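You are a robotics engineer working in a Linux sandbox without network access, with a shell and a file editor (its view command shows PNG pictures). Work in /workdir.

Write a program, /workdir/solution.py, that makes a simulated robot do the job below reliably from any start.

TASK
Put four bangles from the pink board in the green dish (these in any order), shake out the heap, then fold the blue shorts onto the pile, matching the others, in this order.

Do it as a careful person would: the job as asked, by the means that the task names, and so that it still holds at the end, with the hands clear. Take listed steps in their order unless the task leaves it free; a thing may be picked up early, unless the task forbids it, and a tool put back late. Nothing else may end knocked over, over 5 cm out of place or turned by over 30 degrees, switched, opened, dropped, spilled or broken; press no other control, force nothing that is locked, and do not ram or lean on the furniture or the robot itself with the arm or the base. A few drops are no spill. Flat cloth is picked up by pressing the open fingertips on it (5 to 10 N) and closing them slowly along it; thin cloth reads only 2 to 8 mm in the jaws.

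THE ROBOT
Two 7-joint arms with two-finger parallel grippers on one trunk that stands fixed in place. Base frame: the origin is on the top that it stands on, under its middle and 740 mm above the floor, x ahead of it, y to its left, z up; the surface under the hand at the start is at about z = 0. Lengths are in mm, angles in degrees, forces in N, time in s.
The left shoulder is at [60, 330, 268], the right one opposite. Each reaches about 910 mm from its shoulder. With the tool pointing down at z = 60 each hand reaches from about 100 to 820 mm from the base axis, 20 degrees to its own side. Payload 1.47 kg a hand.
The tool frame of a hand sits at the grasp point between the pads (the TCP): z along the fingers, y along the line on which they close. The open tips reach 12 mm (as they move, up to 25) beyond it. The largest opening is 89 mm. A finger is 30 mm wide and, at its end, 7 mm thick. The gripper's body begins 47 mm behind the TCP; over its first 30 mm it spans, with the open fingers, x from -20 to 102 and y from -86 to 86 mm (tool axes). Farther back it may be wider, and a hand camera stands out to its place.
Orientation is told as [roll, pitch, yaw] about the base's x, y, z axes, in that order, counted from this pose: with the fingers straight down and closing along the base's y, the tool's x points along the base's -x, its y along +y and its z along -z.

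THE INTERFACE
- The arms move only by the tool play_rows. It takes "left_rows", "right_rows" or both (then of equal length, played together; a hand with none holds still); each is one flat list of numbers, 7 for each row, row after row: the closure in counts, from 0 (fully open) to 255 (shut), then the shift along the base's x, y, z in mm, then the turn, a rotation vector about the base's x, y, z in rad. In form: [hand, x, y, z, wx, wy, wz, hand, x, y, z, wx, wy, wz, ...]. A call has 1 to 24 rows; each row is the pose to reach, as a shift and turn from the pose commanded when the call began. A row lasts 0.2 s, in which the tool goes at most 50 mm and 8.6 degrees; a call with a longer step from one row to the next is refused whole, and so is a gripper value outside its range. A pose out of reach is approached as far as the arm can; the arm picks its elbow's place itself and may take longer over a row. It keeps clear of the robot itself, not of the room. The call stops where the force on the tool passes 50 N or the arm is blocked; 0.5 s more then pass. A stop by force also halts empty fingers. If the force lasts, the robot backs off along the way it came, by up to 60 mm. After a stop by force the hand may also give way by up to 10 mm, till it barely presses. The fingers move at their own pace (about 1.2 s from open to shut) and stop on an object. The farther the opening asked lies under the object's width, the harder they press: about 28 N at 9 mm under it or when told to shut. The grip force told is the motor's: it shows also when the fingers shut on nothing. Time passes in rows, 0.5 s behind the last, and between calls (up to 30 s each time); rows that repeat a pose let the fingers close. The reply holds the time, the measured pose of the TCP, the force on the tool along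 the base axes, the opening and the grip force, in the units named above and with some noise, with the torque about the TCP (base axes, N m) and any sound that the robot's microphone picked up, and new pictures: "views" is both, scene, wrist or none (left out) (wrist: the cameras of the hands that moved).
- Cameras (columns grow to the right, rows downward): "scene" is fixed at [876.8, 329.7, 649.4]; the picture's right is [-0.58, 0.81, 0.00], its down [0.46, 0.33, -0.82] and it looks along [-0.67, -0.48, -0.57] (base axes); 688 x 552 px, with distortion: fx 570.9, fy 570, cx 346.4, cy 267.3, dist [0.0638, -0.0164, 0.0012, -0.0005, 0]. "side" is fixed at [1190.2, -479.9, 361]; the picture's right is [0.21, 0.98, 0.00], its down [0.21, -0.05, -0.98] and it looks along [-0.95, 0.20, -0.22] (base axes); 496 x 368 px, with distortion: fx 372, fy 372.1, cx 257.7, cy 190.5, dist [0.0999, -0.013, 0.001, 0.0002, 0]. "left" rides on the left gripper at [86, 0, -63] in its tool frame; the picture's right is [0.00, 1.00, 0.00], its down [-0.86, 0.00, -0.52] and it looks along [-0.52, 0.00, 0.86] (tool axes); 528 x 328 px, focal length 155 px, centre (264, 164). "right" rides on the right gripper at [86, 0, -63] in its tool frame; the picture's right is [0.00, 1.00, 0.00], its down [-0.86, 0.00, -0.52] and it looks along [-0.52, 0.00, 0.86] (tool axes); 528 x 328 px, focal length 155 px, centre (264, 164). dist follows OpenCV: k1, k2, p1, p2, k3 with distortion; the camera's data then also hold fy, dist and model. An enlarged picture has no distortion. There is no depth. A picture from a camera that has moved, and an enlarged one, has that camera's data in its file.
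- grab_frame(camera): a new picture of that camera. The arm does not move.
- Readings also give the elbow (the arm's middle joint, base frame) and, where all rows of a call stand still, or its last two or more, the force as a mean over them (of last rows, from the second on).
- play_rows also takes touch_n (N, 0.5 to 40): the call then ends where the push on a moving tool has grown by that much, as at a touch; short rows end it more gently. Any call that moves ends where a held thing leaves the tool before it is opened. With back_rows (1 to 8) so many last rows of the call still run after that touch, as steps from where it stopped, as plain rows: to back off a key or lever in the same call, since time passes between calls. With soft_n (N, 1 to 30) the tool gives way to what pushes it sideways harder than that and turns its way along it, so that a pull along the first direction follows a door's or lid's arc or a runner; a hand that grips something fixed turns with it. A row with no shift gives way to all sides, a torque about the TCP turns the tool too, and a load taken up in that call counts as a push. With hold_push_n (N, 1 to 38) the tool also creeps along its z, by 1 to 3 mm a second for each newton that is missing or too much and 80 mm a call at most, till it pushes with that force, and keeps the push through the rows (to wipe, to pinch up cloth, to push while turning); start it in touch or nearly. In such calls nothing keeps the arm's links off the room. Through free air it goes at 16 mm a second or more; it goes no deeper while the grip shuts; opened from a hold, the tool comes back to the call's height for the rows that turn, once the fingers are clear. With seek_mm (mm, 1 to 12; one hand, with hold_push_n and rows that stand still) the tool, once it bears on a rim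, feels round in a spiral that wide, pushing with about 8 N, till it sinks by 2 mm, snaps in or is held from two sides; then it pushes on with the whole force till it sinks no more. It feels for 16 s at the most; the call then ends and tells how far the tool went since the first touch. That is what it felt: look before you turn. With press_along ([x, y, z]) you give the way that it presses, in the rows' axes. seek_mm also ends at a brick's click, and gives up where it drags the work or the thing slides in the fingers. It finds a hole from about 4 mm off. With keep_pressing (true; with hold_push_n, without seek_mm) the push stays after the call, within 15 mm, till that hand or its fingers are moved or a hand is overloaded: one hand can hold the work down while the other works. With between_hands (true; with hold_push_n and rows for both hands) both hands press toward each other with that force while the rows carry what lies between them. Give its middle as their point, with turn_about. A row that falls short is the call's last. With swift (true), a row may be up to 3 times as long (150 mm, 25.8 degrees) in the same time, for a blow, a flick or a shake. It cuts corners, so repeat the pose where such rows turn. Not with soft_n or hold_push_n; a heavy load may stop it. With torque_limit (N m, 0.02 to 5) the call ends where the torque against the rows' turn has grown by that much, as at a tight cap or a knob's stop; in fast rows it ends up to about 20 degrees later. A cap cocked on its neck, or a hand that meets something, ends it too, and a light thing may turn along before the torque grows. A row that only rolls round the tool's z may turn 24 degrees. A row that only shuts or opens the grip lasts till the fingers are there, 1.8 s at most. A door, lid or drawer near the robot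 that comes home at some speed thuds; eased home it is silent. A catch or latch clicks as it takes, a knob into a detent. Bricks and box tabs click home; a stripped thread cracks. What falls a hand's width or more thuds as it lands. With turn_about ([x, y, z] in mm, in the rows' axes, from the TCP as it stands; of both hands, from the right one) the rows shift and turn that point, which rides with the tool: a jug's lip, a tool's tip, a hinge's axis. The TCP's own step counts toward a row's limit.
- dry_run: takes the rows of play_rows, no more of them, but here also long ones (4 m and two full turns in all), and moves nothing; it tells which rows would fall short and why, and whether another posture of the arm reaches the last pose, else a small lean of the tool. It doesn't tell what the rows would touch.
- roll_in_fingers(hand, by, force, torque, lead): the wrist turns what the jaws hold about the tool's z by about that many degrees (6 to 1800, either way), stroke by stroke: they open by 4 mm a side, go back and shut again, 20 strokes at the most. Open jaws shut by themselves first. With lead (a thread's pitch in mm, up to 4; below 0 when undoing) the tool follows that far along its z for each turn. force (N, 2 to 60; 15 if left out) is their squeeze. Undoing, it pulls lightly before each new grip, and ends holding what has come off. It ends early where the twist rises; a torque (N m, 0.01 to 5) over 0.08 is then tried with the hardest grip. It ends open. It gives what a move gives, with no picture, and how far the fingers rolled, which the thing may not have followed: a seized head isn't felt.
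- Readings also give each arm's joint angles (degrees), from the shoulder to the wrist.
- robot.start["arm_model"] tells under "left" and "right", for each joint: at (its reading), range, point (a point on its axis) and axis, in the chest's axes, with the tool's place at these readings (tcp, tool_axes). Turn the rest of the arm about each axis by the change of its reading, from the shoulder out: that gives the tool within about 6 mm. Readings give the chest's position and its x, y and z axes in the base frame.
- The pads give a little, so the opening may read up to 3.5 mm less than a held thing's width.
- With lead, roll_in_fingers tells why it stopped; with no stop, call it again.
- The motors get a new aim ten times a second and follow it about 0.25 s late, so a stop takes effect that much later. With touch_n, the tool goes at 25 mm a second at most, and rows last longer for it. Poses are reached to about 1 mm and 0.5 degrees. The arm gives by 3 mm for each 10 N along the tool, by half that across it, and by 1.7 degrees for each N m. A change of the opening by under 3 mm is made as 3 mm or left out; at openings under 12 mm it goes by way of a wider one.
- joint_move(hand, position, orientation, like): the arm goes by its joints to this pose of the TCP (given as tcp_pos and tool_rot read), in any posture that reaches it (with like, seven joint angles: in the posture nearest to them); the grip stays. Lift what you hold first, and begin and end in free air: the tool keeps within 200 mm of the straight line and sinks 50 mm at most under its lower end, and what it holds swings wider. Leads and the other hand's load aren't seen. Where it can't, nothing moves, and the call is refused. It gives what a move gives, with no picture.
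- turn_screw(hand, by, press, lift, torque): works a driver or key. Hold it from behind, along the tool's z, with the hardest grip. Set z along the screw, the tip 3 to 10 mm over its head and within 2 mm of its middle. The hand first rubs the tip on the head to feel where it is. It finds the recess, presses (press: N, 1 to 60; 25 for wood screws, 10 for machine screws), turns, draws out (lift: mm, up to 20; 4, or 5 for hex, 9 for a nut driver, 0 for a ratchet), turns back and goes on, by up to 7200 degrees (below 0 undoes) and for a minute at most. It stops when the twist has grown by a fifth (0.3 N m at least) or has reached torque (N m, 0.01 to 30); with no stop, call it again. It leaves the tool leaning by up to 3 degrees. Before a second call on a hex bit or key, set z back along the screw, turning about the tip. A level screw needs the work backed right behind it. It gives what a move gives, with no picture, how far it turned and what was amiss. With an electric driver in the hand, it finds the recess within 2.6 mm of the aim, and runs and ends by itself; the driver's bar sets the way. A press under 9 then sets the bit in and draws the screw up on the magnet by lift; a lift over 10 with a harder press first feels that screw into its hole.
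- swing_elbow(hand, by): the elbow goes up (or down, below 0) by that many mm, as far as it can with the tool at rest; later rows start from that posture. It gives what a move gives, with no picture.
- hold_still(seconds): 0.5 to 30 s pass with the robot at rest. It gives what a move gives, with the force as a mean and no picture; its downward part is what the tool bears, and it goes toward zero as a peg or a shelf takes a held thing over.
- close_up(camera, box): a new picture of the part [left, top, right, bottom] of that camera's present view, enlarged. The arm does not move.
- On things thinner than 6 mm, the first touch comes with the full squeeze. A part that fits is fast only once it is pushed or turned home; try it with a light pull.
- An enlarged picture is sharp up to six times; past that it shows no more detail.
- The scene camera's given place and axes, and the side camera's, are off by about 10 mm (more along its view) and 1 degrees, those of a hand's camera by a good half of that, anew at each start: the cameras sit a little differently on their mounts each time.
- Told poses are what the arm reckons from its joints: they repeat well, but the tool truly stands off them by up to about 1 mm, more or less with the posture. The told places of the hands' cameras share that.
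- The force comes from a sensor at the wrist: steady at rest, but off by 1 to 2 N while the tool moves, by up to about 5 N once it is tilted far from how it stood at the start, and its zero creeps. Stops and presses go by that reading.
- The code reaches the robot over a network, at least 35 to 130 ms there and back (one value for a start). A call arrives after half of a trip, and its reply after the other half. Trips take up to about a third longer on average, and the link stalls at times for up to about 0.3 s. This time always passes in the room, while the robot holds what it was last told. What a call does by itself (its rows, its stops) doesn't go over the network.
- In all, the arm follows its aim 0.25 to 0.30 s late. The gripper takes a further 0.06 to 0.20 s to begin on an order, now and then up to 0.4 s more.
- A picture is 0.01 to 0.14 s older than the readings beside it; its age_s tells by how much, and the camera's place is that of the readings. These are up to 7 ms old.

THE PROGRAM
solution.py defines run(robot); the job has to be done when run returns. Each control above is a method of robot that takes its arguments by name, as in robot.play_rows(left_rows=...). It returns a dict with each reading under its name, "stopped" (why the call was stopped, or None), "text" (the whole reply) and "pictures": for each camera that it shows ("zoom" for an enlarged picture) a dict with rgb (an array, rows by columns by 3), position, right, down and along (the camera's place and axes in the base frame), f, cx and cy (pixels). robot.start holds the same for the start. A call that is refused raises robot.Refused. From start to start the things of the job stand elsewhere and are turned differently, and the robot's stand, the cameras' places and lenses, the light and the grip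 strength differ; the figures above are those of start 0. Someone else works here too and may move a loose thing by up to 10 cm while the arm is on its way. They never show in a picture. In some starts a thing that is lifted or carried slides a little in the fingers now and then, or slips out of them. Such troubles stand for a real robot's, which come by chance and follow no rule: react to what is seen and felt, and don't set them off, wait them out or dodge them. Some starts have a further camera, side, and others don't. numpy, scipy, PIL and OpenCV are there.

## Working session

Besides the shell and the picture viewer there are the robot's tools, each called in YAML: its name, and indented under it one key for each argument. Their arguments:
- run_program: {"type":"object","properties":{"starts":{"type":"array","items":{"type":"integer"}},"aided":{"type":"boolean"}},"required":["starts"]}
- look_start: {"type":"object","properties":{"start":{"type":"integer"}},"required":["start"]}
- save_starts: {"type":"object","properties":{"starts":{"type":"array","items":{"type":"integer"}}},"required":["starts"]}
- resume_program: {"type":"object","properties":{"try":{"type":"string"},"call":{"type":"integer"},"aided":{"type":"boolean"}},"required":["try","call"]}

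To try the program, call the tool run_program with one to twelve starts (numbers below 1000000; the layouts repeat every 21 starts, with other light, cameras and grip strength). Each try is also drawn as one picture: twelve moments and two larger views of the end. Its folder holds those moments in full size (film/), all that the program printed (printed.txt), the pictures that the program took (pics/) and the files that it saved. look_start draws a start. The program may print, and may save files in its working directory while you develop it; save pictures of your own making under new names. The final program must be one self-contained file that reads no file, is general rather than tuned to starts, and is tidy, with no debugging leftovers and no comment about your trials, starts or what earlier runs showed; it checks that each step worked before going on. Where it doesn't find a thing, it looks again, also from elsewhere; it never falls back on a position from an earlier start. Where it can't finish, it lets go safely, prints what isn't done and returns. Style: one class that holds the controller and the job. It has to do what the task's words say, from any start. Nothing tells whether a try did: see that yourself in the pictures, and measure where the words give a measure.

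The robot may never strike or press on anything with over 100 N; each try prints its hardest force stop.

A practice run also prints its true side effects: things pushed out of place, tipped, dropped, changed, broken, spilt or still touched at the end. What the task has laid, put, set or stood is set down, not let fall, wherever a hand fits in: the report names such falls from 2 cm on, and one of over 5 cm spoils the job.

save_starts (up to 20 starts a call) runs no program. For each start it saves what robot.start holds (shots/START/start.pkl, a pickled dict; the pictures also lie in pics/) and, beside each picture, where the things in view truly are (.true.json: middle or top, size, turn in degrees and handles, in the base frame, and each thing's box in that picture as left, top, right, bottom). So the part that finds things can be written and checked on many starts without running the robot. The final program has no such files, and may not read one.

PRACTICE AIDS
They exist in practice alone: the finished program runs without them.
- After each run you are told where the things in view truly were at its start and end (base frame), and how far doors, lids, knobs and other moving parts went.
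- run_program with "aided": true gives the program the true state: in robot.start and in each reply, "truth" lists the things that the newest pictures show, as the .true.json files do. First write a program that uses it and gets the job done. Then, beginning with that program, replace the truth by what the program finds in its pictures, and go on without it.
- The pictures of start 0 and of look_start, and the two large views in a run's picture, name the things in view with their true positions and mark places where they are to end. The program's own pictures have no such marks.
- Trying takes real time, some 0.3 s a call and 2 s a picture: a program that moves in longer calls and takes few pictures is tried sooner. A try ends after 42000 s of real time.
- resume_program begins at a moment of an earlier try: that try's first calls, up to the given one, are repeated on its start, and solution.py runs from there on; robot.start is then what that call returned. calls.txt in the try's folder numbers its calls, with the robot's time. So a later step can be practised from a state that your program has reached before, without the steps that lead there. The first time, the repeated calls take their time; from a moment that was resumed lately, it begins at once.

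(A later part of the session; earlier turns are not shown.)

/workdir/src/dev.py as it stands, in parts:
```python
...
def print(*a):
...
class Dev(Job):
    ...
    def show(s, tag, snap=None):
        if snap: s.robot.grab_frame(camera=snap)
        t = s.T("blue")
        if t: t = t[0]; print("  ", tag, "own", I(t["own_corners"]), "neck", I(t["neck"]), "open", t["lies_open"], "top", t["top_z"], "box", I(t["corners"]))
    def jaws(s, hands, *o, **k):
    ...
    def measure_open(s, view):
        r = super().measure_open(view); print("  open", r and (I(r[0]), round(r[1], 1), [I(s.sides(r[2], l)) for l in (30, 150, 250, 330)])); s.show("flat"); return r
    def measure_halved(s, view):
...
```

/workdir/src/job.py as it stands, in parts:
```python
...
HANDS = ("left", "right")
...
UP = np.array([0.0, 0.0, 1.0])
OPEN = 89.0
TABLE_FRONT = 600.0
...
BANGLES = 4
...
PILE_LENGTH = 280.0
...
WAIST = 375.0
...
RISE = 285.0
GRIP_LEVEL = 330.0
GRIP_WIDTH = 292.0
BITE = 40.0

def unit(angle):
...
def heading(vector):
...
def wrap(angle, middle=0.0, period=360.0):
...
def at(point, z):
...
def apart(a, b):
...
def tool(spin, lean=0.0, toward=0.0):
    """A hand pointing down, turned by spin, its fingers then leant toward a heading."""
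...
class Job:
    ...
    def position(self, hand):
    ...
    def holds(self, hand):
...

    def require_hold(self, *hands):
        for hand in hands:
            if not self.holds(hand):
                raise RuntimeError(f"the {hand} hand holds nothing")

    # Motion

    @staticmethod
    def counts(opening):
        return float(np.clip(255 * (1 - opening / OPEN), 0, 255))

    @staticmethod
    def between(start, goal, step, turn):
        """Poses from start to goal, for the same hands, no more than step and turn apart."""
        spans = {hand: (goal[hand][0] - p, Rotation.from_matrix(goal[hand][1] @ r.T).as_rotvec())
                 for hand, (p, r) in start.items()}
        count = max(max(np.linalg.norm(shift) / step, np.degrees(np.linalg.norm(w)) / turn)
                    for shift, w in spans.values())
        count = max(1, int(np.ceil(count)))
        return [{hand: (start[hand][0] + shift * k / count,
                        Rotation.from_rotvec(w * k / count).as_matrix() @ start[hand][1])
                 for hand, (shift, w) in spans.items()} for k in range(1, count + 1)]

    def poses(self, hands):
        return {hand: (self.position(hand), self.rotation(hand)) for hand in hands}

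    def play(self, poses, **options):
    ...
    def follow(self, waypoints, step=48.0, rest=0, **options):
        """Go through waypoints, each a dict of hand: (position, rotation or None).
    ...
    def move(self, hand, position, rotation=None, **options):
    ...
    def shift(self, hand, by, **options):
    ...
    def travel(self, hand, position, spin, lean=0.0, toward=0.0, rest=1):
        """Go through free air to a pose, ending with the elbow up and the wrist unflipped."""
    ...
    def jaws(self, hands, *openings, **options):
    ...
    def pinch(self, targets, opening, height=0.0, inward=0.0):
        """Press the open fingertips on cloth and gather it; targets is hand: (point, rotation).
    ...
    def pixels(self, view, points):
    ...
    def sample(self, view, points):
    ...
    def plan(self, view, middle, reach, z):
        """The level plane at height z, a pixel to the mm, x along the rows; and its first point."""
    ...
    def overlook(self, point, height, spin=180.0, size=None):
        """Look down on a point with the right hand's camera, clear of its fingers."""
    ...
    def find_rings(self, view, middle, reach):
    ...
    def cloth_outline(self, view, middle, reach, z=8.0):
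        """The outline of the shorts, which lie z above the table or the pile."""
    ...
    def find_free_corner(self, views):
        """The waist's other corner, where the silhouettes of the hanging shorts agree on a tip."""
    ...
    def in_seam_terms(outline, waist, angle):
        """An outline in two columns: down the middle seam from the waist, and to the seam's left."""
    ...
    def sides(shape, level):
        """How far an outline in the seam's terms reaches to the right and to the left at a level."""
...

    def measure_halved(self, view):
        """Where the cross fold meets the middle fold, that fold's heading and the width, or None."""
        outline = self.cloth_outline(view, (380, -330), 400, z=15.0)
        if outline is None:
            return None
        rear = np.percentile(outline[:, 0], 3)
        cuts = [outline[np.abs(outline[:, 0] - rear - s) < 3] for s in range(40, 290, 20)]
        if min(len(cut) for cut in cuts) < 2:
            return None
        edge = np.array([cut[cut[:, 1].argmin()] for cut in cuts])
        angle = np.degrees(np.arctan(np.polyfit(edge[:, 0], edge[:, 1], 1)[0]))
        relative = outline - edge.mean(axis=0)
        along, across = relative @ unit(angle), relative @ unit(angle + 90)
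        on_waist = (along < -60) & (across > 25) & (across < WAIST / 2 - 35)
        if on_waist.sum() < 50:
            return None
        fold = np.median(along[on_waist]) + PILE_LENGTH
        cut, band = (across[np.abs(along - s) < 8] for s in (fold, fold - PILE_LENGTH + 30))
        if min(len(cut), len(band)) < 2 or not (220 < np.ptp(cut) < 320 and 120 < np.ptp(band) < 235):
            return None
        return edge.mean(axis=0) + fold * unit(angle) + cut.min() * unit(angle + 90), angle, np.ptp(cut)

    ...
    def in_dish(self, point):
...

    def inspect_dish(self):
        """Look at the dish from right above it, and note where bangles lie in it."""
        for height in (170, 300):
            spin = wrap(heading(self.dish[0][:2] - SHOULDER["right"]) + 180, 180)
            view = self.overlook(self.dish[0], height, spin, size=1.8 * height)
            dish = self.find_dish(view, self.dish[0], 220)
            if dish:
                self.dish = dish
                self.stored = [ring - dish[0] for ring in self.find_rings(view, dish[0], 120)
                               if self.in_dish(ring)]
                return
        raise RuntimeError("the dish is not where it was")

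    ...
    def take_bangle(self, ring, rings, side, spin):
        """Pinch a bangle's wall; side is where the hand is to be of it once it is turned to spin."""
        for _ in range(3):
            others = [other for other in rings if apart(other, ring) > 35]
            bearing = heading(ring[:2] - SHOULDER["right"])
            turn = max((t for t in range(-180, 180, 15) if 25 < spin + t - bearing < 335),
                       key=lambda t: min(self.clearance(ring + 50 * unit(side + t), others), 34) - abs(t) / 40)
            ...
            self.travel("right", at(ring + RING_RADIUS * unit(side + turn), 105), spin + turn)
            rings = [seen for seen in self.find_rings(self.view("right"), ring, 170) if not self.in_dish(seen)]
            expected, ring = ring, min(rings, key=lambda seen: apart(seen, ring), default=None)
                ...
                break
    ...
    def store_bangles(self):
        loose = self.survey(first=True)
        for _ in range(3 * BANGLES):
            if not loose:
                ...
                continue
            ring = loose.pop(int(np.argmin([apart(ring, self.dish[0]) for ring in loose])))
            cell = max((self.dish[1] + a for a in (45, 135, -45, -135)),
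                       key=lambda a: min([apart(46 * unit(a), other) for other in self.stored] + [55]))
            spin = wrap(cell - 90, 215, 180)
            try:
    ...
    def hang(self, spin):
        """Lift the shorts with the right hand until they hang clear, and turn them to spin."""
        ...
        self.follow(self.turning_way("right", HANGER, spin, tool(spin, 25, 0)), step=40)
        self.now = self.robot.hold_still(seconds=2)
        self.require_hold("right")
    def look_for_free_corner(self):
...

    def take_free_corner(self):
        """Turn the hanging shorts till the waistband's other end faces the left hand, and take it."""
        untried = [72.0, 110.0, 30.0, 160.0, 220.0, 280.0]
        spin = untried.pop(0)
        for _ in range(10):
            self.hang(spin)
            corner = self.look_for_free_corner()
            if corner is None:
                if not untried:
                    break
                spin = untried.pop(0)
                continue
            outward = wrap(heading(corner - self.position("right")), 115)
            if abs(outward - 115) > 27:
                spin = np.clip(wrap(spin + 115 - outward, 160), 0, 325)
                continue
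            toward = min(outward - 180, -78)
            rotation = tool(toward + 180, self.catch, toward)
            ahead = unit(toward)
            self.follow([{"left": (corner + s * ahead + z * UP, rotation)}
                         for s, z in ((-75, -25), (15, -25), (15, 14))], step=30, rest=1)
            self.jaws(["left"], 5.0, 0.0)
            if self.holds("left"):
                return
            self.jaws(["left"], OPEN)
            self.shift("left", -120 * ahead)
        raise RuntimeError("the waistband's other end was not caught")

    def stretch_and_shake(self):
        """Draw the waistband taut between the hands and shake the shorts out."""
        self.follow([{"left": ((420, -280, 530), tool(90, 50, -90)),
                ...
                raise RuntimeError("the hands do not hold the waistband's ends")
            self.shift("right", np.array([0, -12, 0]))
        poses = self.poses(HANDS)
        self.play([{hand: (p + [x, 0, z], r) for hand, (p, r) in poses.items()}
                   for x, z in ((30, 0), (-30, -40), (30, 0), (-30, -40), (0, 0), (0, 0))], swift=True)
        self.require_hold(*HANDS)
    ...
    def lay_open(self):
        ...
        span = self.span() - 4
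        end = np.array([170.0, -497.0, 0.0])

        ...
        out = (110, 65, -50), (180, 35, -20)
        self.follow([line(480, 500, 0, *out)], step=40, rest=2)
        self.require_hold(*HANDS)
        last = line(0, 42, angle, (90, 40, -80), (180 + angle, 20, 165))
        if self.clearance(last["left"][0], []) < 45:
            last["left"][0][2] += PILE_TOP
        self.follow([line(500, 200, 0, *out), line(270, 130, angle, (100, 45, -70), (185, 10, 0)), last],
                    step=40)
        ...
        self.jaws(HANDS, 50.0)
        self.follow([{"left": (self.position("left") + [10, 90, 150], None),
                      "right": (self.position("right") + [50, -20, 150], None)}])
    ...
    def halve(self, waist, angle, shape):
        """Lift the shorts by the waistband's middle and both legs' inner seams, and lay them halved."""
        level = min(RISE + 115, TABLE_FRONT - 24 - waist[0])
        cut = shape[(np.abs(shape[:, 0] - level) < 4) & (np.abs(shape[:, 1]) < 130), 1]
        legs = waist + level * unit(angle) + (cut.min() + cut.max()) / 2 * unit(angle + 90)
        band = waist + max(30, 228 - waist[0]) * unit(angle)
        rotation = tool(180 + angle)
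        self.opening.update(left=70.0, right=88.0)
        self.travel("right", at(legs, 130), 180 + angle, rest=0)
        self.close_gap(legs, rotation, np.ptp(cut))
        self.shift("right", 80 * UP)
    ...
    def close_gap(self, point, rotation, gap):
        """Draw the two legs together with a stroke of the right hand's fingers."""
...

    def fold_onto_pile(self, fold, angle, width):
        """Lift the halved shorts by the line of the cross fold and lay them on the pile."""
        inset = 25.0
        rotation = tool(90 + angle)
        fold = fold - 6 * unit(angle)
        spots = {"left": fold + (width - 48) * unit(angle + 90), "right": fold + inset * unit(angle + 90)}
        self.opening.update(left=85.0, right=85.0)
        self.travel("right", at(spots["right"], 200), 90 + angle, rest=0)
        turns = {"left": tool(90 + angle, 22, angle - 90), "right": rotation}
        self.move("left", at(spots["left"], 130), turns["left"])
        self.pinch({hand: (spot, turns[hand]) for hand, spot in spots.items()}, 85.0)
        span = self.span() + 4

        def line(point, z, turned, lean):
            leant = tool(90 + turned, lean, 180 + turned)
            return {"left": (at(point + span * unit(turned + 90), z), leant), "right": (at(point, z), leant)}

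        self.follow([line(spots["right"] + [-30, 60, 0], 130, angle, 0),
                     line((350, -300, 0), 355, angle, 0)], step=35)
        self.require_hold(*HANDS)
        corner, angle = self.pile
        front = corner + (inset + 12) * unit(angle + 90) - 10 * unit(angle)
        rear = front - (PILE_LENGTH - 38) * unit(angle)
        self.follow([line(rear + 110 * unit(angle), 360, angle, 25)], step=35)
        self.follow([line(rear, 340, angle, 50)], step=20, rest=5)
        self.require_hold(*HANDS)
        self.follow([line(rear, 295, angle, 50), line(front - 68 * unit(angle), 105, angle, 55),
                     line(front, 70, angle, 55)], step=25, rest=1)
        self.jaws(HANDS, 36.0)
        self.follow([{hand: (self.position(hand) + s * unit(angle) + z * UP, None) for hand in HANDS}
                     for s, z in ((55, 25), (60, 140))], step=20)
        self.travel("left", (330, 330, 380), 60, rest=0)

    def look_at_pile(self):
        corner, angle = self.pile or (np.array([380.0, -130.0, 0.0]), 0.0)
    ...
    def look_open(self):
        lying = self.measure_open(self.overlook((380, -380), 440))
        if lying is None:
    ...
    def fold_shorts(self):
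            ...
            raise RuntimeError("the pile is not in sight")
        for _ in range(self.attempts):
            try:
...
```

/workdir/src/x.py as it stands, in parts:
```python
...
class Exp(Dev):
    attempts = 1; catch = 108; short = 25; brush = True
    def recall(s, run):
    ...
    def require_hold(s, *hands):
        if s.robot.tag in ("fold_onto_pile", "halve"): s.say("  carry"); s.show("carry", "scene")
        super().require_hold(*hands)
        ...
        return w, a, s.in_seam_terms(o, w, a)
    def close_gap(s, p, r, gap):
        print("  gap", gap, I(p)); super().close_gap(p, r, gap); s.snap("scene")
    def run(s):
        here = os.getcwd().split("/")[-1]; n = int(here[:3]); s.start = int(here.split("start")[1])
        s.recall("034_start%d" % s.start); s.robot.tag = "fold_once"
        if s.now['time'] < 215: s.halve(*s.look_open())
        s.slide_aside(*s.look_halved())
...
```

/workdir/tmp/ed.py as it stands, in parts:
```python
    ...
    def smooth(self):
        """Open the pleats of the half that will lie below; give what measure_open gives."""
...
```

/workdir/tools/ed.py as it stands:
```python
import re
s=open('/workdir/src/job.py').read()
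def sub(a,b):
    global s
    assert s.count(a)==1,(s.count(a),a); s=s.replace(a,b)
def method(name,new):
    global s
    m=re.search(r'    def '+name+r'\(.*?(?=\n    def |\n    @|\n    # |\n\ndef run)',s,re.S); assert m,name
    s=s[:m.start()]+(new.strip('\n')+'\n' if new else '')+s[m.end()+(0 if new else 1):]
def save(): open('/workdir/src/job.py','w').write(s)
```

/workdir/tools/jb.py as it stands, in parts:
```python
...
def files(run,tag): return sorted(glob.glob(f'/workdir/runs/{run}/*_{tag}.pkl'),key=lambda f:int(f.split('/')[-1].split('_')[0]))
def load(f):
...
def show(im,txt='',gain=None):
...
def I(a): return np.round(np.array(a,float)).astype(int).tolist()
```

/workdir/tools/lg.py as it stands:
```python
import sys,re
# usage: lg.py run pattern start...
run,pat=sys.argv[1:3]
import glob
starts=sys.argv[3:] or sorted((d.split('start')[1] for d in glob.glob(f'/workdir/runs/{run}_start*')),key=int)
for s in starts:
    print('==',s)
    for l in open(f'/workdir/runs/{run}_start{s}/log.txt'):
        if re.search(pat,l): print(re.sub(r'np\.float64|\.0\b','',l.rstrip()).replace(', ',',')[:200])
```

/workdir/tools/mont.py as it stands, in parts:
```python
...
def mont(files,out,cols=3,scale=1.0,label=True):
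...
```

```bash
cd /workdir; python3 tools/lg.py 041 . | tail -n +4 | cut -c1-170; python3 tools/seq.py .6 041_2:1,2,3
```

```text
   halved own [[617,-170,-46],[655,-160,-23],[205,-258,82],[201,-255,50]] neck [180,-395,20] open 0.44 top 82 box [[655,-160,-23],[193,-251,40],[180,-395,20],[643,-403,0]
  joint_move right [-9,-52,-1,136,2,82,-10] -> [-14,-6,6,144,1,43,84] None
  opening #9 t=249 | r p[416,-500,21] f[0,2,7] g80.8/2 q[-25,10,-1,145,1,24,64]
slide_aside #11 t=253 | l p[350,130,280] f[0,0,0] g88.4/0 q[35,-24,0,132,0,72,5] | r p[414,-500,119] f[0,0,0] g88.7/0 q[-24,-5,-1,142,0,43,64]
  halved ([442,-529,0],[-7,277])
   halved own [[617,-285,-44],[653,-282,-17],[194,-322,46],[192,-321,15]] neck [160,-483,16] open 0.47 top 46 box [[648,-272,-27],[187,-317,14],[160,-483,16],[617,-531,-2
  joint_move right [0,-53,-6,136,-4,82,-4] -> [-23,-8,-1,130,0,58,73] None
  shut #21 t=273 | l p[468,-304,36] f[0,0,8] g10.8/24 q[46,61,13,62,6,41,-50] | r p[442,-504,32] f[0,0,9] g11.5/24 q[-22,12,-2,140,1,28,72]
  carry #22 t=276 | l p[372,-96,348] f[-1,-9,0] g10.1/22 q[48,10,6,85,-1,85,-43] | r p[346,-296,349] f[1,9,-2] g9.2/24 q[-11,-38,12,129,7,88,95]
   carry own [[402,-49,163],[460,-95,194],[309,-125,101],[371,-148,84]] neck [308,-297,78] open 0.1 top 365 box [[462,-81,194],[383,-41,320],[300,-298,98],[344,-327,329]]
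  carry #25 t=280 | l p[133,2,340] f[1,-16,-1] g10.1/22 q[44,-10,4,118,39,106,-40] | r p[138,-205,340] f[-1,15,-2] g9.2/23 q[-3,-34,20,132,21,129,103]
   carry own [[91,42,162],[139,37,168],[54,-38,111],[117,-55,88]] neck [78,-206,85] open 0.1 top 354 box [[141,-233,340],[140,48,248],[99,59,240],[70,-207,106]]
  opening #27 t=285 | l p[372,9,71] f[-1,-9,2] g10.1/22 q[34,46,-3,85,28,99,-67] | r p[379,-197,71] f[-2,9,0] g9.2/23 q[-3,37,20,104,3,95,107]
fold_onto_pile #30 t=293 | l p[331,330,380] f[0,0,0] g36/0 q[23,-40,-14,125,-9,95,-108] | r p[441,-200,210] f[0,0,0] g36/0 q[0,36,18,79,4,120,109]
  folded [6,7,-6,-12] pile [391,-234,38] 1.7
   end own [[187,48,71],[214,41,45],[119,-48,85],[110,-55,52]] neck [108,-213,66] open 0.3 top 85 box [[383,-225,57],[378,43,56],[187,48,71],[109,-215,57]]
```

View /workdir/tmp/a.png

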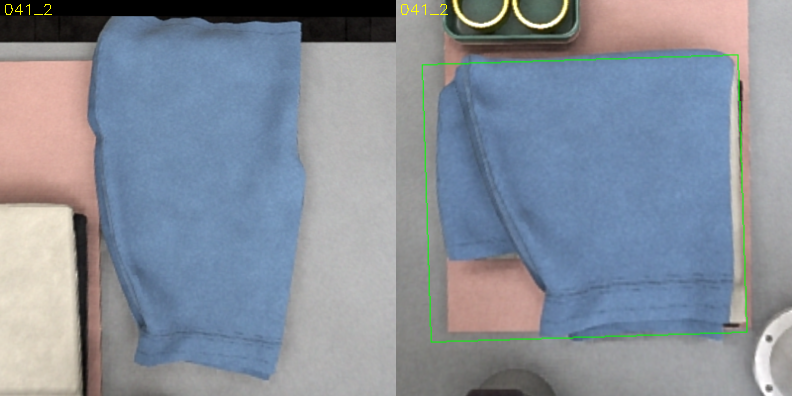

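```bash
cd /workdir && cp src/job.py src/job_041.py
python3 - <<'E'
import sys;sys.path[:0]=['/workdir/tools']
from jb import *
import json
for t in json.load(open(glob.glob('shots/13/pics/*scene*.true.json')[0]))['things']:
    if t['name']=='bangle': print(t['centre'])
out=[]
for f in files('034_start13','take_bangle')[:2]+files('034_start13','set_bangle')[:1]:
    j,v,t,D=load(f);print(f[-22:],I(j.position('right')),I(j.now['right_tool_rot']),[I(t['centre']) for t in D['truth'] if t['name']=='bangle'],I(j.find_rings(v,j.position('right'),170)))
    out.append(show(v['rgb']))
mont(out,'tmp/a.png',3)
E
```

```text
[427.0, 5.0, 15.0]
[528.0, -69.0, 15.0]
[482.0, -272.0, 9.0]
[531.0, 19.0, 15.0]
t13/07_take_bangle.pkl [432, -19, 106] [0, 0, -173] [[427, 5, 15], [528, -69, 15], [482, -272, 9], [531, 19, 15]] [[426, 6, 14], [530, -71, 14], [532, 20, 14]]
t13/11_take_bangle.pkl [511, 7, 105] [0, 0, 127] [[456, 144, 19], [528, -69, 15], [482, -272, 9], [531, 19, 15]] [[531, 22, 14], [528, -69, 14]]
rt13/08_set_bangle.pkl [472, 163, 80] [0, 0, 142] [[456, 144, 57], [528, -69, 15], [482, -272, 9], [531, 19, 15]] []
```

View /workdir/tmp/a.png

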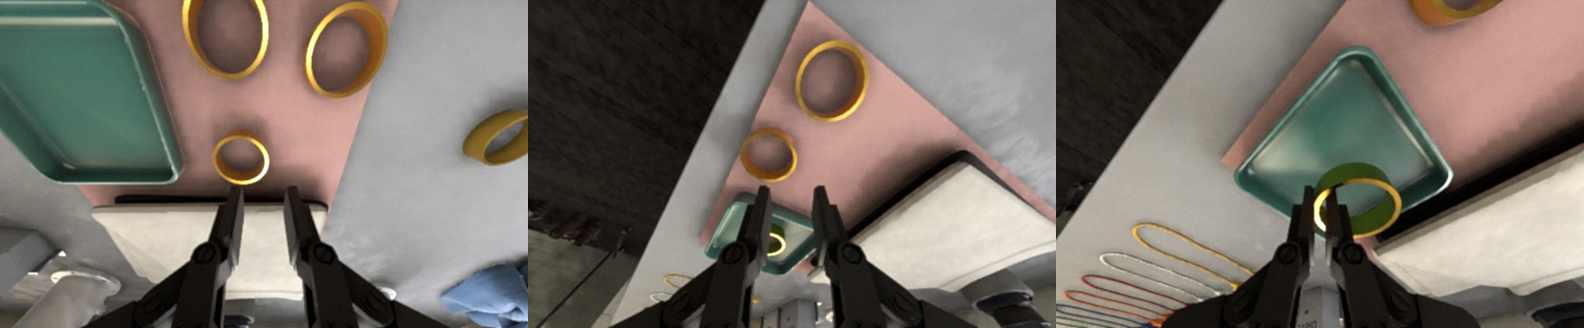

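```bash
cd /workdir && cat > tmp/e.py <<'E'
import sys;sys.path.insert(0,'/workdir/tools')
from ed import *
method('measure_open','''
    def find_seam(self, view, waist):
        """A point and the heading of the stitched line that runs forward from about the waist's middle."""
        levels, offsets = np.arange(50.0, 250.0, 2), np.arange(-64.0, 64.0)
        best = (0.0, None, None)
        for angle in range(-22, 23):
            points = at(waist, 4) + levels[:, None, None] * unit(angle) + offsets[:, None] * unit(angle + 90)
            light = np.log(cv2.blur(self.sample(view, points).sum(axis=2), (1, 5)) + 0.05)
            darkness = np.minimum(light[:, :-8], light[:, 8:]) - light[:, 4:-4]
            score = np.clip(darkness, -0.02, 0.03).mean(axis=0)
            if score.max() > best[0]:
                best = score.max(), waist + offsets[4 + score.argmax()] * unit(angle + 90), angle
        return best[1:] if best[0] > 0.004 else None

    def measure_open(self, view):
        """The waist's middle, the seam's heading and the outline in their terms, or None."""
        outline = self.cloth_outline(view, (380, -380), 450)
        if outline is None:
            return None
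        rear = np.percentile(outline[:, 0], 8)
        cut = outline[np.abs(outline[:, 0] - rear - 70) < 5, 1]
        seam = self.find_seam(view, np.array([rear, (cut.min() + cut.max()) / 2, 0])) if len(cut) else None
        if seam is None:
            return None
        waist, angle = seam
        along, across = self.in_seam_terms(outline, waist, angle).T
        on_waist = (np.abs(across) < 50) & (along < 100)
        if on_waist.sum() < 50:
            return None
        waist = waist + np.median(along[on_waist]) * unit(angle)
        shape = self.in_seam_terms(outline, waist, angle)
        if min(self.sides(shape, 40)) < 135 or min(self.sides(shape, RISE + 50)) < 180:
            return None
        return waist, angle, shape
''')
save()
E
python3 tmp/e.py; cat > tmp/t.py <<'E'
import sys;sys.path[:0]=['/workdir/tools']
from jb import *
import re,time
src=open('/workdir/src/job.py').read().replace('return best[1:] if best[0] > 0.004 else None','self.score=best[0];return best[1:] if best[0] > 0.004 else None');G={};exec(src,G)
for f in sorted(glob.glob('runs/03[34]_start*/*_smooth.pkl')):
    j,v,t,D=load(f);j.__class__=G['Job'];t0=time.time();r=j.measure_open(v)
    print(f[5:-11],round(j.score,3),t['lies_open'],r and (I((r[0]-t['neck'])[:2]),r[1],I(j.sides(r[2],40)),I(j.sides(r[2],335)), I(np.sort(r[2][(abs(r[2][:,0]-380)<.6)&(abs(r[2][:,1])<130),1])[[0,-1]]) if ((abs(r[2][:,0]-380)<.6)&(abs(r[2][:,1])<130)).any() else None))
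print(time.time()-t0)
E
python3 tmp/t.py
```

```text
033_start0/42 0.024 0.83 ([1, -23], 0, [182, 199], [281, 261], [-21, 17])
033_start0/43 0.028 0.83 ([1, -16], -1, [184, 191], [293, 290], [-31, 34])
033_start1/34 0.016 0.81 ([-16, -33], -3, [174, 194], [278, 249], [-22, 24])
033_start1/35 0.022 0.83 ([-4, -23], -3, [184, 197], [295, 287], [-34, 30])
033_start11/41 0.02 0.87 ([2, -13], -2, [183, 178], [279, 288], [-17, 28])
033_start12/42 0.026 0.82 ([1, -9], -9, [185, 185], [271, 291], [-14, 114])
033_start13/51 0.019 0.85 ([-1, -56], 0, [168, 210], [261, 284], [-12, 20])
033_start13/52 0.021 0.84 ([1, -43], 1, [173, 196], [284, 290], [-34, 24])
033_start14/47 0.021 0.81 ([0, -24], -2, [182, 187], [281, 244], [-25, 21])
033_start14/48 0.028 0.79 ([1, -20], -1, [183, 171], [297, 269], [-30, 39])
033_start14/49 0.019 0.75 ([2, -22], 4, [183, 173], [295, 268], None)
033_start2/34 0.021 0.8 ([-2, -22], -9, [179, 191], [269, 287], [-14, 71])
033_start3/34 0.02 0.84 ([-1, -47], -2, [176, 208], [259, 286], [-10, 21])
033_start4/43 0.022 0.75 ([2, -21], 0, [180, 195], [281, 258], None)
033_start4/44 0.026 0.73 ([2, -14], 1, [183, 195], [284, 284], None)
033_start8/40 0.015 0.82 ([-11, -27], -2, [177, 187], [272, 278], [-19, 22])
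033_start8/41 0.027 0.82 ([0, -24], 0, [184, 163], [293, 292], [-42, 31])
034_start0/35 0.026 0.85 ([1, -20], 0, [181, 198], [285, 228], [-22, 28])
034_start1/35 0.02 0.9 ([1, -11], -5, [181, 200], [275, 289], [-19, 25])
034_start11/44 0.025 0.89 ([2, -21], -1, [183, 189], [280, 274], [-17, 24])
034_start11/45 0.019 0.9 ([2, -25], 1, [183, 179], [302, 303], [-36, 38])
034_start12/35 0.022 0.83 ([0, -11], -9, [180, 190], [214, 297], [-13, 32])
034_start18/33 0.024 0.84 ([0, -30], -2, [178, 174], [275, 259], [-18, 31])
034_start18/34 0.024 0.84 ([2, -16], 0, [183, 163], [300, 282], [-40, 40])
034_start18/35 0.026 0.84 ([3, -14], 3, [181, 161], [299, 281], [-35, 38])
034_start2/35 0.027 0.88 ([0, -19], -8, [179, 185], [276, 292], [-20, 29])
034_start3/41 0.02 0.9 ([-4, -53], 0, [170, 210], [275, 287], [-15, 20])
034_start4/44 0.018 0.86 ([2, -15], -4, [182, 199], [228, 294], [-27, 29])
034_start6/35 0.024 0.9 ([-4, -9], -3, [184, 193], [286, 280], [-27, 25])
034_start8/46 0.02 0.89 ([2, -10], -4, [185, 170], [279, 280], [-15, 22])
0.06773948669433594
```

```bash
cd /workdir && cat > tmp/t.py <<'E'
import sys;sys.path[:0]=['/workdir/tools']
from jb import *
out=[]
for R in ['034_start3','033_start13','034_start6']:
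    j,v,t,D=load(files(R,'smooth')[0]);r=j.measure_open(v)
    im,first=j.plan(v,(380,-340),270,4);im=show(im)
    for p in [t['neck']]+t['own_corners']: cv2.circle(im,I(np.array(p[:2])-first),4,(0,0,255),1)
    for s in (0,40,285): cv2.circle(im,I((r[0]+s*unit(r[1]))[:2]-first),3,(0,255,255),1)
    print(t['neck'],t['own_corners'])
    out.append(np.ascontiguousarray(im.transpose(1,0,2)[::-1,::-1]))
mont(out,'tmp/a.png',3)
E
python3 tmp/t.py
```

```text
[159.0, -305.0, 2.0] [[577.0, -604.0, 37.0], [623.0, -88.0, 12.0], [161.0, -160.0, 25.0], [142.0, -497.0, 2.0]]
[201.0, -303.0, 2.0] [[644.0, -586.0, 0.0], [636.0, -92.0, -45.0], [202.0, -160.0, 21.0], [188.0, -496.0, 1.0]]
[170.0, -344.0, 2.0] [[580.0, -632.0, 35.0], [649.0, -111.0, -10.0], [179.0, -163.0, 4.0], [147.0, -511.0, 8.0]]
```

View /workdir/tmp/a.png

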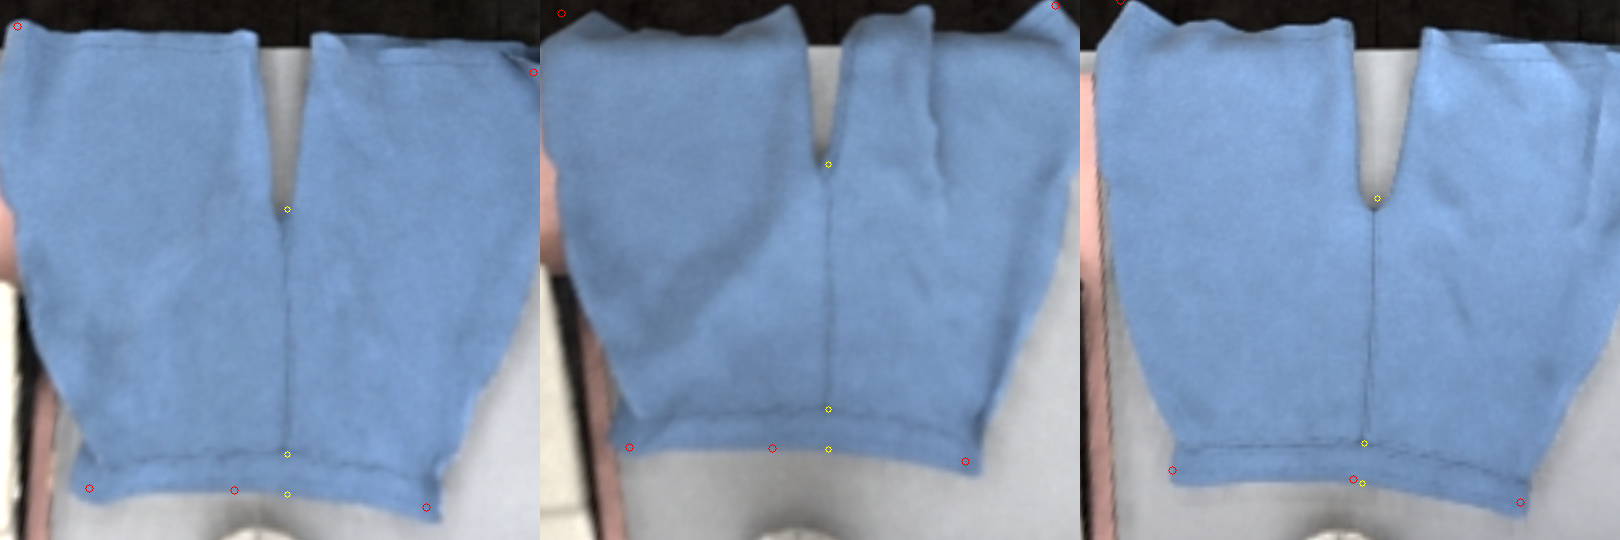

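```bash
cd /workdir && cat > tmp/t.py <<'E'
import sys;sys.path[:0]=['/workdir/tools']
from jb import *
out=[]
for s in (0,1,2,3,4,6,8,11,12,13,14,18):
    fs=files(f'034_start{s}','take_free_corner');txt=[]
    for k in range(0,len(fs)-2,3):
        L=[load(f) for f in fs[k:k+3]];j=L[-1][0];t=L[-1][2];r=j.find_free_corner([l[1] for l in L]);W=np.array(t['own_corners'][2])
        txt.append((round(j.now['right_tool_rot'][2]),round(heading(W-j.position('right'))),None if r is None else I(r-W)))
        if k==0 and s in (4,8,13,18):
            for _,v,t,D in L:
                im=show(v['rgb'],str(s));cv2.circle(im,I(j.pixels(v,np.array(t['own_corners'][2]))),5,(0,0,255),1)
                if r is not None: cv2.circle(im,I(j.pixels(v,r)),3,(0,255,255),1)
                out.append(im[:,100:-100])
    print(s,txt)
mont(out,'tmp/a.png',3)
E
python3 tmp/t.py
```

```text
0 [(74, 122, [-6, -7, 9])]
1 [(74, 132, [1, 10, 6])]
2 [(74, 128, [-9, -6, 5])]
3 [(74, 117, [-12, -19, -4])]
4 [(74, 115, None), (108, 151, [5, -1, 10]), (76, 120, [46, 34, 3]), (76, 121, [0, -6, 8])]
6 [(74, 125, [-5, 4, 19])]
8 [(74, 119, None), (108, 159, [4, 11, 8]), (75, 130, [-4, 4, 10])]
11 [(74, 108, None), (108, 144, [2, -4, 1]), (80, 118, [-6, -9, 3])]
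12 [(74, 132, [-3, 5, 7])]
13 [(74, 36, [-11, 18, 6]), (138, 80, None), (109, 56, None), (33, 7, None), (158, 98, None), (-137, -162, None), (-81, -102, None)]
14 [(74, 115, None), (108, 148, [4, -2, 10]), (79, 121, [2, -6, 8])]
18 [(73, 112, [-17, -41, 3])]
```

View /workdir/tmp/a.png

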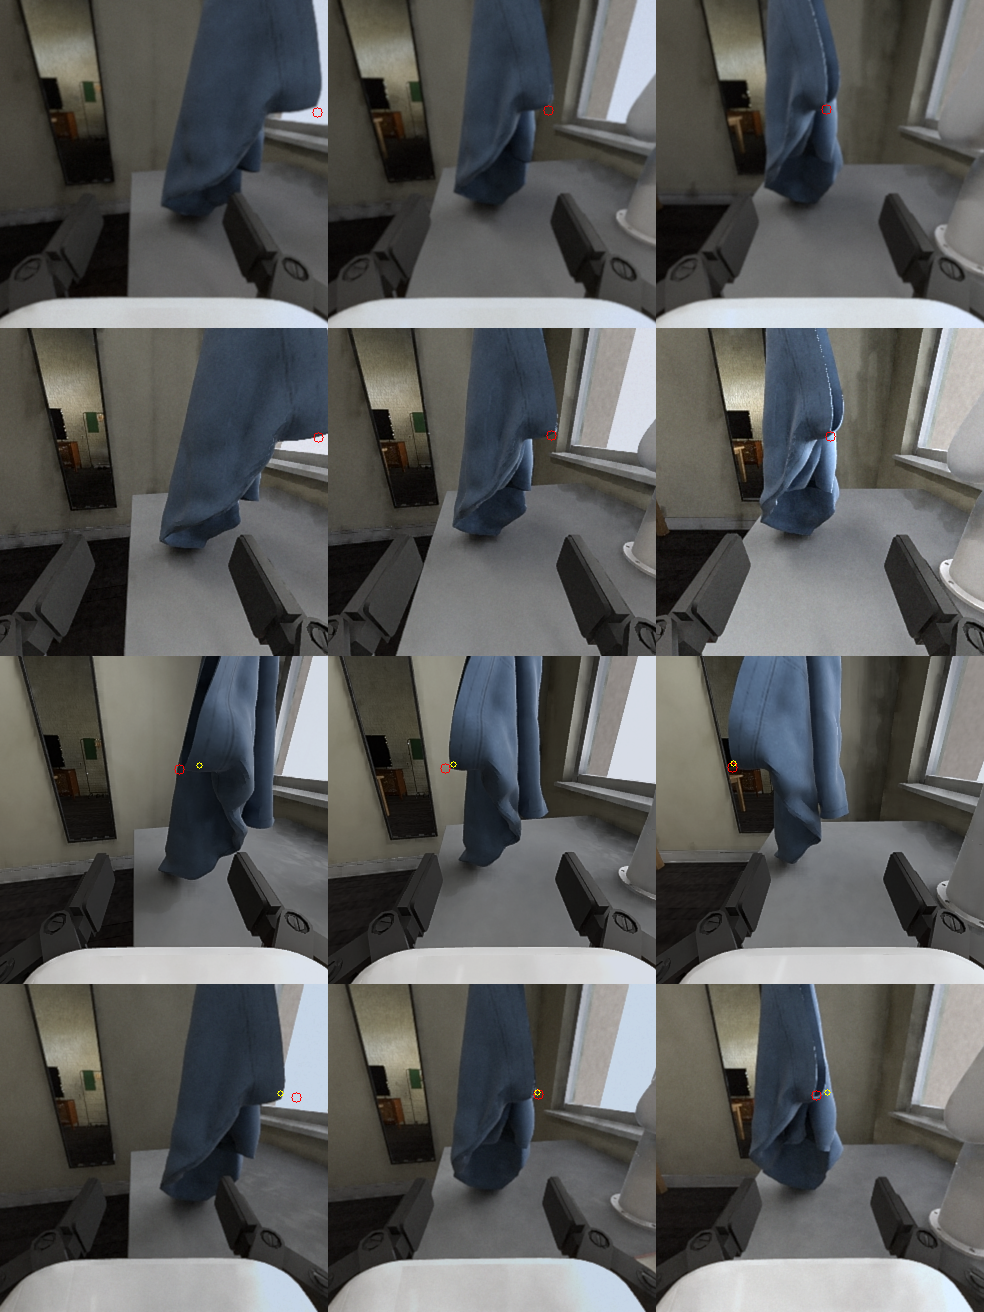

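```bash
cd /workdir && cat > tmp/t.py <<'E'
import sys;sys.path[:0]=['/workdir/tools']
from jb import *
out=[]
j,v,t,D=load(files('034_start1','smooth')[0]);r=j.measure_open(v)
im,first=j.plan(v,(380,-350),350,4);im=show(im)
for p in [t['neck']]+t['own_corners']: cv2.circle(im,I(np.array(p[:2])-first),4,(0,0,255),1)
print(t['own_corners'],[(l,I(j.sides(r[2],l))) for l in range(40,460,50)])
out.append(np.ascontiguousarray(im.transpose(1,0,2)[::-1,::-1]))
j,v,t,D=load(files('034_start2','survey')[1]);j.pile=load(files('034_start2','smooth')[0])[0].pile;c,a=j.pile
im,first=j.plan(v,c-140*unit(a)+160*unit(a+90),200,36);im=show(im)
P=np.array([c,c-280*unit(a),c-280*unit(a)+319*unit(a+90),c+319*unit(a+90)])[:,:2]-first
cv2.polylines(im,[P.astype(np.int32)],True,(0,255,0),1)
out.append(cv2.resize(np.ascontiguousarray(im.transpose(1,0,2)[::-1,::-1]),(700,700)))
mont(out,'tmp/a.png',2)
print([t for t in D['truth'] if t['name'].startswith('folded')],c,a)
E
python3 tmp/t.py
```

```text
[[587.0, -634.0, 33.0], [650.0, -137.0, -28.0], [187.0, -151.0, 9.0], [146.0, -512.0, 1.0]] [(40, [181, 200]), (90, [202, 219]), (140, [228, 242]), (190, [244, 260]), (240, [255, 267]), (290, [271, 274]), (340, [275, 289]), (390, [274, 284]), (440, [270, 256])]
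[{'name': 'folded cream shorts', 'centre': [249.0, -86.0, 34.0], 'size': [319.0, 280.0, 19.0], 'yaw': 92.0, 'tilt': 0, 'foot_top_z': [25.0, 43.0]}, {'name': 'folded black shorts', 'centre': [259.0, -83.0, 15.0], 'size': [319.0, 280.0, 19.0], 'yaw': 89.0, 'tilt': 0, 'foot_top_z': [4.0, 26.0]}] [ 391.20677785 -234.2494329    38.        ] 1.719354313850583
```

View /workdir/tmp/a.png

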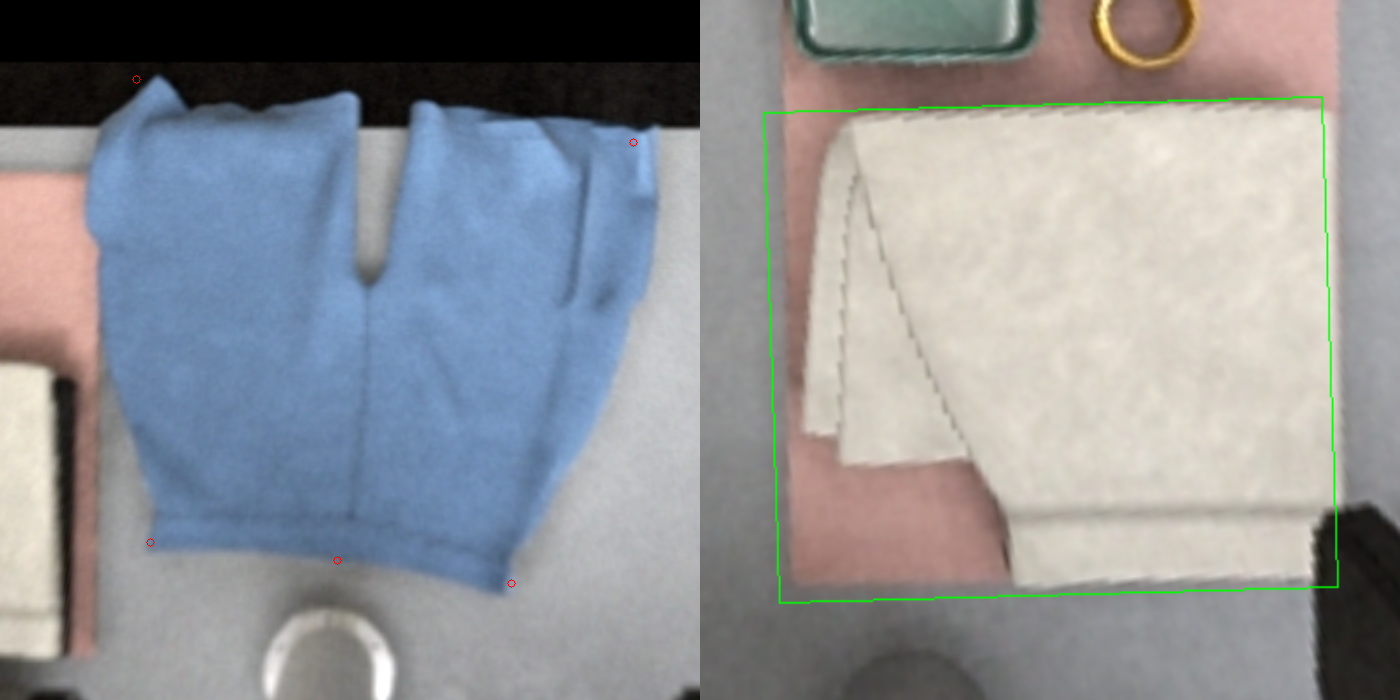

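```bash
cd /workdir
cat > tmp/e.py <<'E'
import sys;sys.path.insert(0,'/workdir/tools')
from ed import *
method('take_free_corner','''
    def take_free_corner(self):
        """Sight the waistband's other end from the side, turn it toward the left hand and take it."""
        untried = [105.0, 155.0, 205.0, 255.0, 305.0, 55.0, 5.0]
        spin = untried.pop(0)
        for _ in range(11):
            self.hang(spin)
            corner = self.look_for_free_corner()
            if corner is None:
                if not untried:
                    break
                spin = untried.pop(0)
                continue
            top = self.position("right")
            outward = wrap(heading(corner - top), 150)
            if abs(outward - 150) > 26:
                spin = np.clip(wrap(spin + 150 - outward, 180), 40, 325)
                continue
            self.hang(max(spin + 110 - outward, 0))
            corner = at(top + apart(corner, top) * unit(110), corner[2])
            ahead = unit(-78)
            self.follow([{"left": (corner + s * ahead + z * UP, tool(102, 108, -78))}
                         for s, z in ((-75, -30), (15, -30), (15, 9))], step=30, rest=1)
            self.jaws(["left"], 5.0, 0.0)
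            if self.holds("left"):
                return
            self.jaws(["left"], OPEN)
            self.shift("left", -120 * ahead)
        raise RuntimeError("the waistband's other end was not caught")
''')
sub('self.robot.hold_still(seconds=2)','self.robot.hold_still(seconds=2.5)')
sub('''            self.shift("right", np.array([0, -12, 0]))
''','''            self.shift("right", np.array([0, -12, 0]))
        if self.span() < WAIST - 70:
            raise RuntimeError("the hands do not hold the waistband's ends")
''')
sub('end = np.array([170.0, -497.0, 0.0])','end = np.array([188.0, -488.0, 0.0])')
sub('self.follow([line(480, 500, 0, *out)], step=40, rest=2)','self.follow([line(462, 500, 0, *out)], step=40, rest=2)')
sub('(90, 40, -80), (180 + angle, 20, 165)','(90, 18, -70), (180 + angle, 15, 165)')
sub('line(500, 200, 0, *out), line(270, 130, angle, (100, 45, -70), (185, 10, 0))','line(482, 200, 0, *out), line(255, 130, angle, (100, 38, -65), (185, 10, 0))')
sub('self.position("left") + [10, 90, 150]','self.position("left") + [10, 45, 130]')
sub('''        level = min(RISE + 115, TABLE_FRONT - 24 - waist[0])
        cut = shape[(np.abs(shape[:, 0] - level) < 4) & (np.abs(shape[:, 1]) < 130), 1]
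        legs = waist + level * unit(angle) + (cut.min() + cut.max()) / 2 * unit(angle + 90)
        band = waist + max(30, 228 - waist[0]) * unit(angle)
''','''        level, middle, gap = self.between_legs(shape, min(RISE + 115, TABLE_FRONT - 24 - waist[0]))
        legs = waist + level * unit(angle) + middle * unit(angle + 90)
        right, left = self.sides(shape, 40)
        band = (waist + max(30, 228 - waist[0]) * unit(angle)
                + np.clip((left - right) / 2 + 5, 0, 25) * unit(angle + 90))
''')
sub('self.close_gap(legs, rotation, np.ptp(cut))','self.close_gap(legs, rotation, gap)')
sub('''    def measure_halved(self, view):''','''    @staticmethod
    def between_legs(shape, lowest):
        """The lowest level at which the fingers span the gap between the legs; its middle and width."""
        contour = shape.astype(np.float32)
        for level in np.arange(lowest, RISE, -10):
            bare = [across for across in range(-70, 71)
                    if cv2.pointPolygonTest(contour, (float(level), across), False) < 0]
            if len(bare) < 68:
                return level, np.mean(bare or [0]), len(bare)
        raise RuntimeError("the legs lie too far apart")

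    def measure_halved(self, view):''')
method('fold_onto_pile','''
    def fold_onto_pile(self, fold, angle, width):
        """Lift the halved shorts by the line of the cross fold and lay them on the pile."""
        inset, skew = 25.0, -2.0
        start = fold - 10 * unit(angle) + inset * unit(angle + 90)
        angle += skew
        spots = {"left": start + (width - inset - 48) * unit(angle + 90), "right": start}
        turns = {"left": tool(90 + angle, 22, angle - 90), "right": tool(90 + angle)}
        self.opening.update(left=85.0, right=85.0)
        self.travel("right", at(start, 160), 90 + angle, rest=0)
        self.move("left", at(spots["left"], 130), turns["left"])
        self.pinch({hand: (spot, turns[hand]) for hand, spot in spots.items()}, 85.0)
        span = self.span() - 3

        def line(point, z, turned, lean):
            leant = tool(90 + turned, lean, 180 + turned)
            return {"left": (at(point + span * unit(turned + 90), z), leant), "right": (at(point, z), leant)}

        self.follow([line(start + [-30, 60, 0], 130, angle, 0), line((350, -300, 0), 355, angle, 0)], step=35)
        self.require_hold(*HANDS)
        corner, angle = self.pile
        ahead, turned = unit(angle), angle + skew
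        front = corner + (inset + 9) * unit(angle + 90) - 14 * ahead
        rear = front - (PILE_LENGTH - 42) * ahead
        self.follow([line(rear + 110 * ahead, 360, turned, 25)], step=35)
        self.follow([line(rear, 340, turned, 50)], step=20, rest=5)
        self.require_hold(*HANDS)
        self.follow([line(rear, 291, turned, 50), line(front - 68 * ahead, 105, turned, 55),
                     line(front, 70, turned, 55)], step=25, rest=1)
        self.jaws(HANDS, 36.0)
        self.follow([{hand: (self.position(hand) + s * ahead + z * UP, None) for hand in HANDS}
                     for s, z in ((55, 25), (60, 140))], step=20)
        self.travel("left", (330, 330, 380), 60, rest=0)
''')
sub('lying = self.measure_open(self.overlook((380, -380), 440))','lying = self.measure_open(self.overlook((390, -340), 420, size=800))')
# bangles
sub('''    def inspect_dish(self):
        """Look at the dish from right above it, and note where bangles lie in it."""''','''    def in_corner(self, point):
        """Whether a bangle lies in the dish and leaves room there for the others."""
        return self.in_dish(point) and apart(point, self.dish[0]) > 25

    def inspect_dish(self):
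        """Look at the dish from right above it, and note where bangles lie in it."""''')
sub('''ring, 170) if not self.in_dish(seen)]''','''ring, 170) if not self.in_corner(seen)]''')
sub('''            ring = loose.pop(int(np.argmin([apart(ring, self.dish[0]) for ring in loose])))
            cell = max((self.dish[1] + a for a in (45, 135, -45, -135)),
                       key=lambda a: min([apart(46 * unit(a), other) for other in self.stored] + [55]))
''','''            stored = [self.dish[0] + offset for offset in self.stored]
            astray = [ring for ring in stored if not self.in_corner(ring) and count < 2 * BANGLES]
            ring = astray[0] if astray else loose.pop(int(np.argmin([apart(ring, self.dish[0]) for ring in loose])))
            cell = max((self.dish[1] + a for a in (45, 135, -45, -135)), key=lambda a: min(
                [apart(self.dish[0] + 46 * unit(a), other) for other in stored if other is not ring] + [55]))
''')
sub('''        for _ in range(3 * BANGLES):''','''        for count in range(4 * BANGLES):''')
sub("GRIP_LEVEL = 330.0\nGRIP_WIDTH = 292.0\n","")
sub("for _ in range(self.attempts):","for _ in range(self.attempts):")
save()
s=open('/workdir/src/x.py').read()
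s=s[:s.index("    def measure_open")]+'''    def close_gap(s, p, r, gap):
        print("  gap", gap, I(p)); super().close_gap(p, r, gap)
    def run(s):
        here = os.getcwd().split("/")[-1]; s.n = int(here[:3]); s.start = int(here.split("start")[1])
        if s.now["time"] < 1: return super().run()
'''
s=s.replace('attempts = 1; catch = 108; short = 25; brush = True','attempts = 1').replace('s.show("carry", "scene")','s.show("carry", "scene")')
open('/workdir/src/x.py','w').write(s)
s=open('/workdir/src/dev.py').read()
s=s.replace('''I(j.sides''','I(j.sides').replace('''super().measure_open(view); print("  open", r and (I(r[0]), round(r[1], 1), [I(s.sides(r[2], l)) for l in (30, 150, 250, 330)]))''','''super().measure_open(view); print("  open", r and (I(r[0]), round(r[1], 1), [I(s.sides(r[2], l)) for l in (40, 335)]))''')
open('/workdir/src/dev.py','w').write(s)
E
python3 tmp/e.py && sh tools/mk.sh; grep -n "GRIP_\|self.catch\|self.short" src/job.py; python3 - <<'E'
import sys;sys.path[:0]=['/workdir/tools']
from jb import *
j,v,t,D=load(files('034_start1','smooth')[0]);r=j.measure_open(v);print(j.between_legs(r[2],400.))
E
```

```text
(np.float64(400.0), np.float64(4.0), 47)
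```

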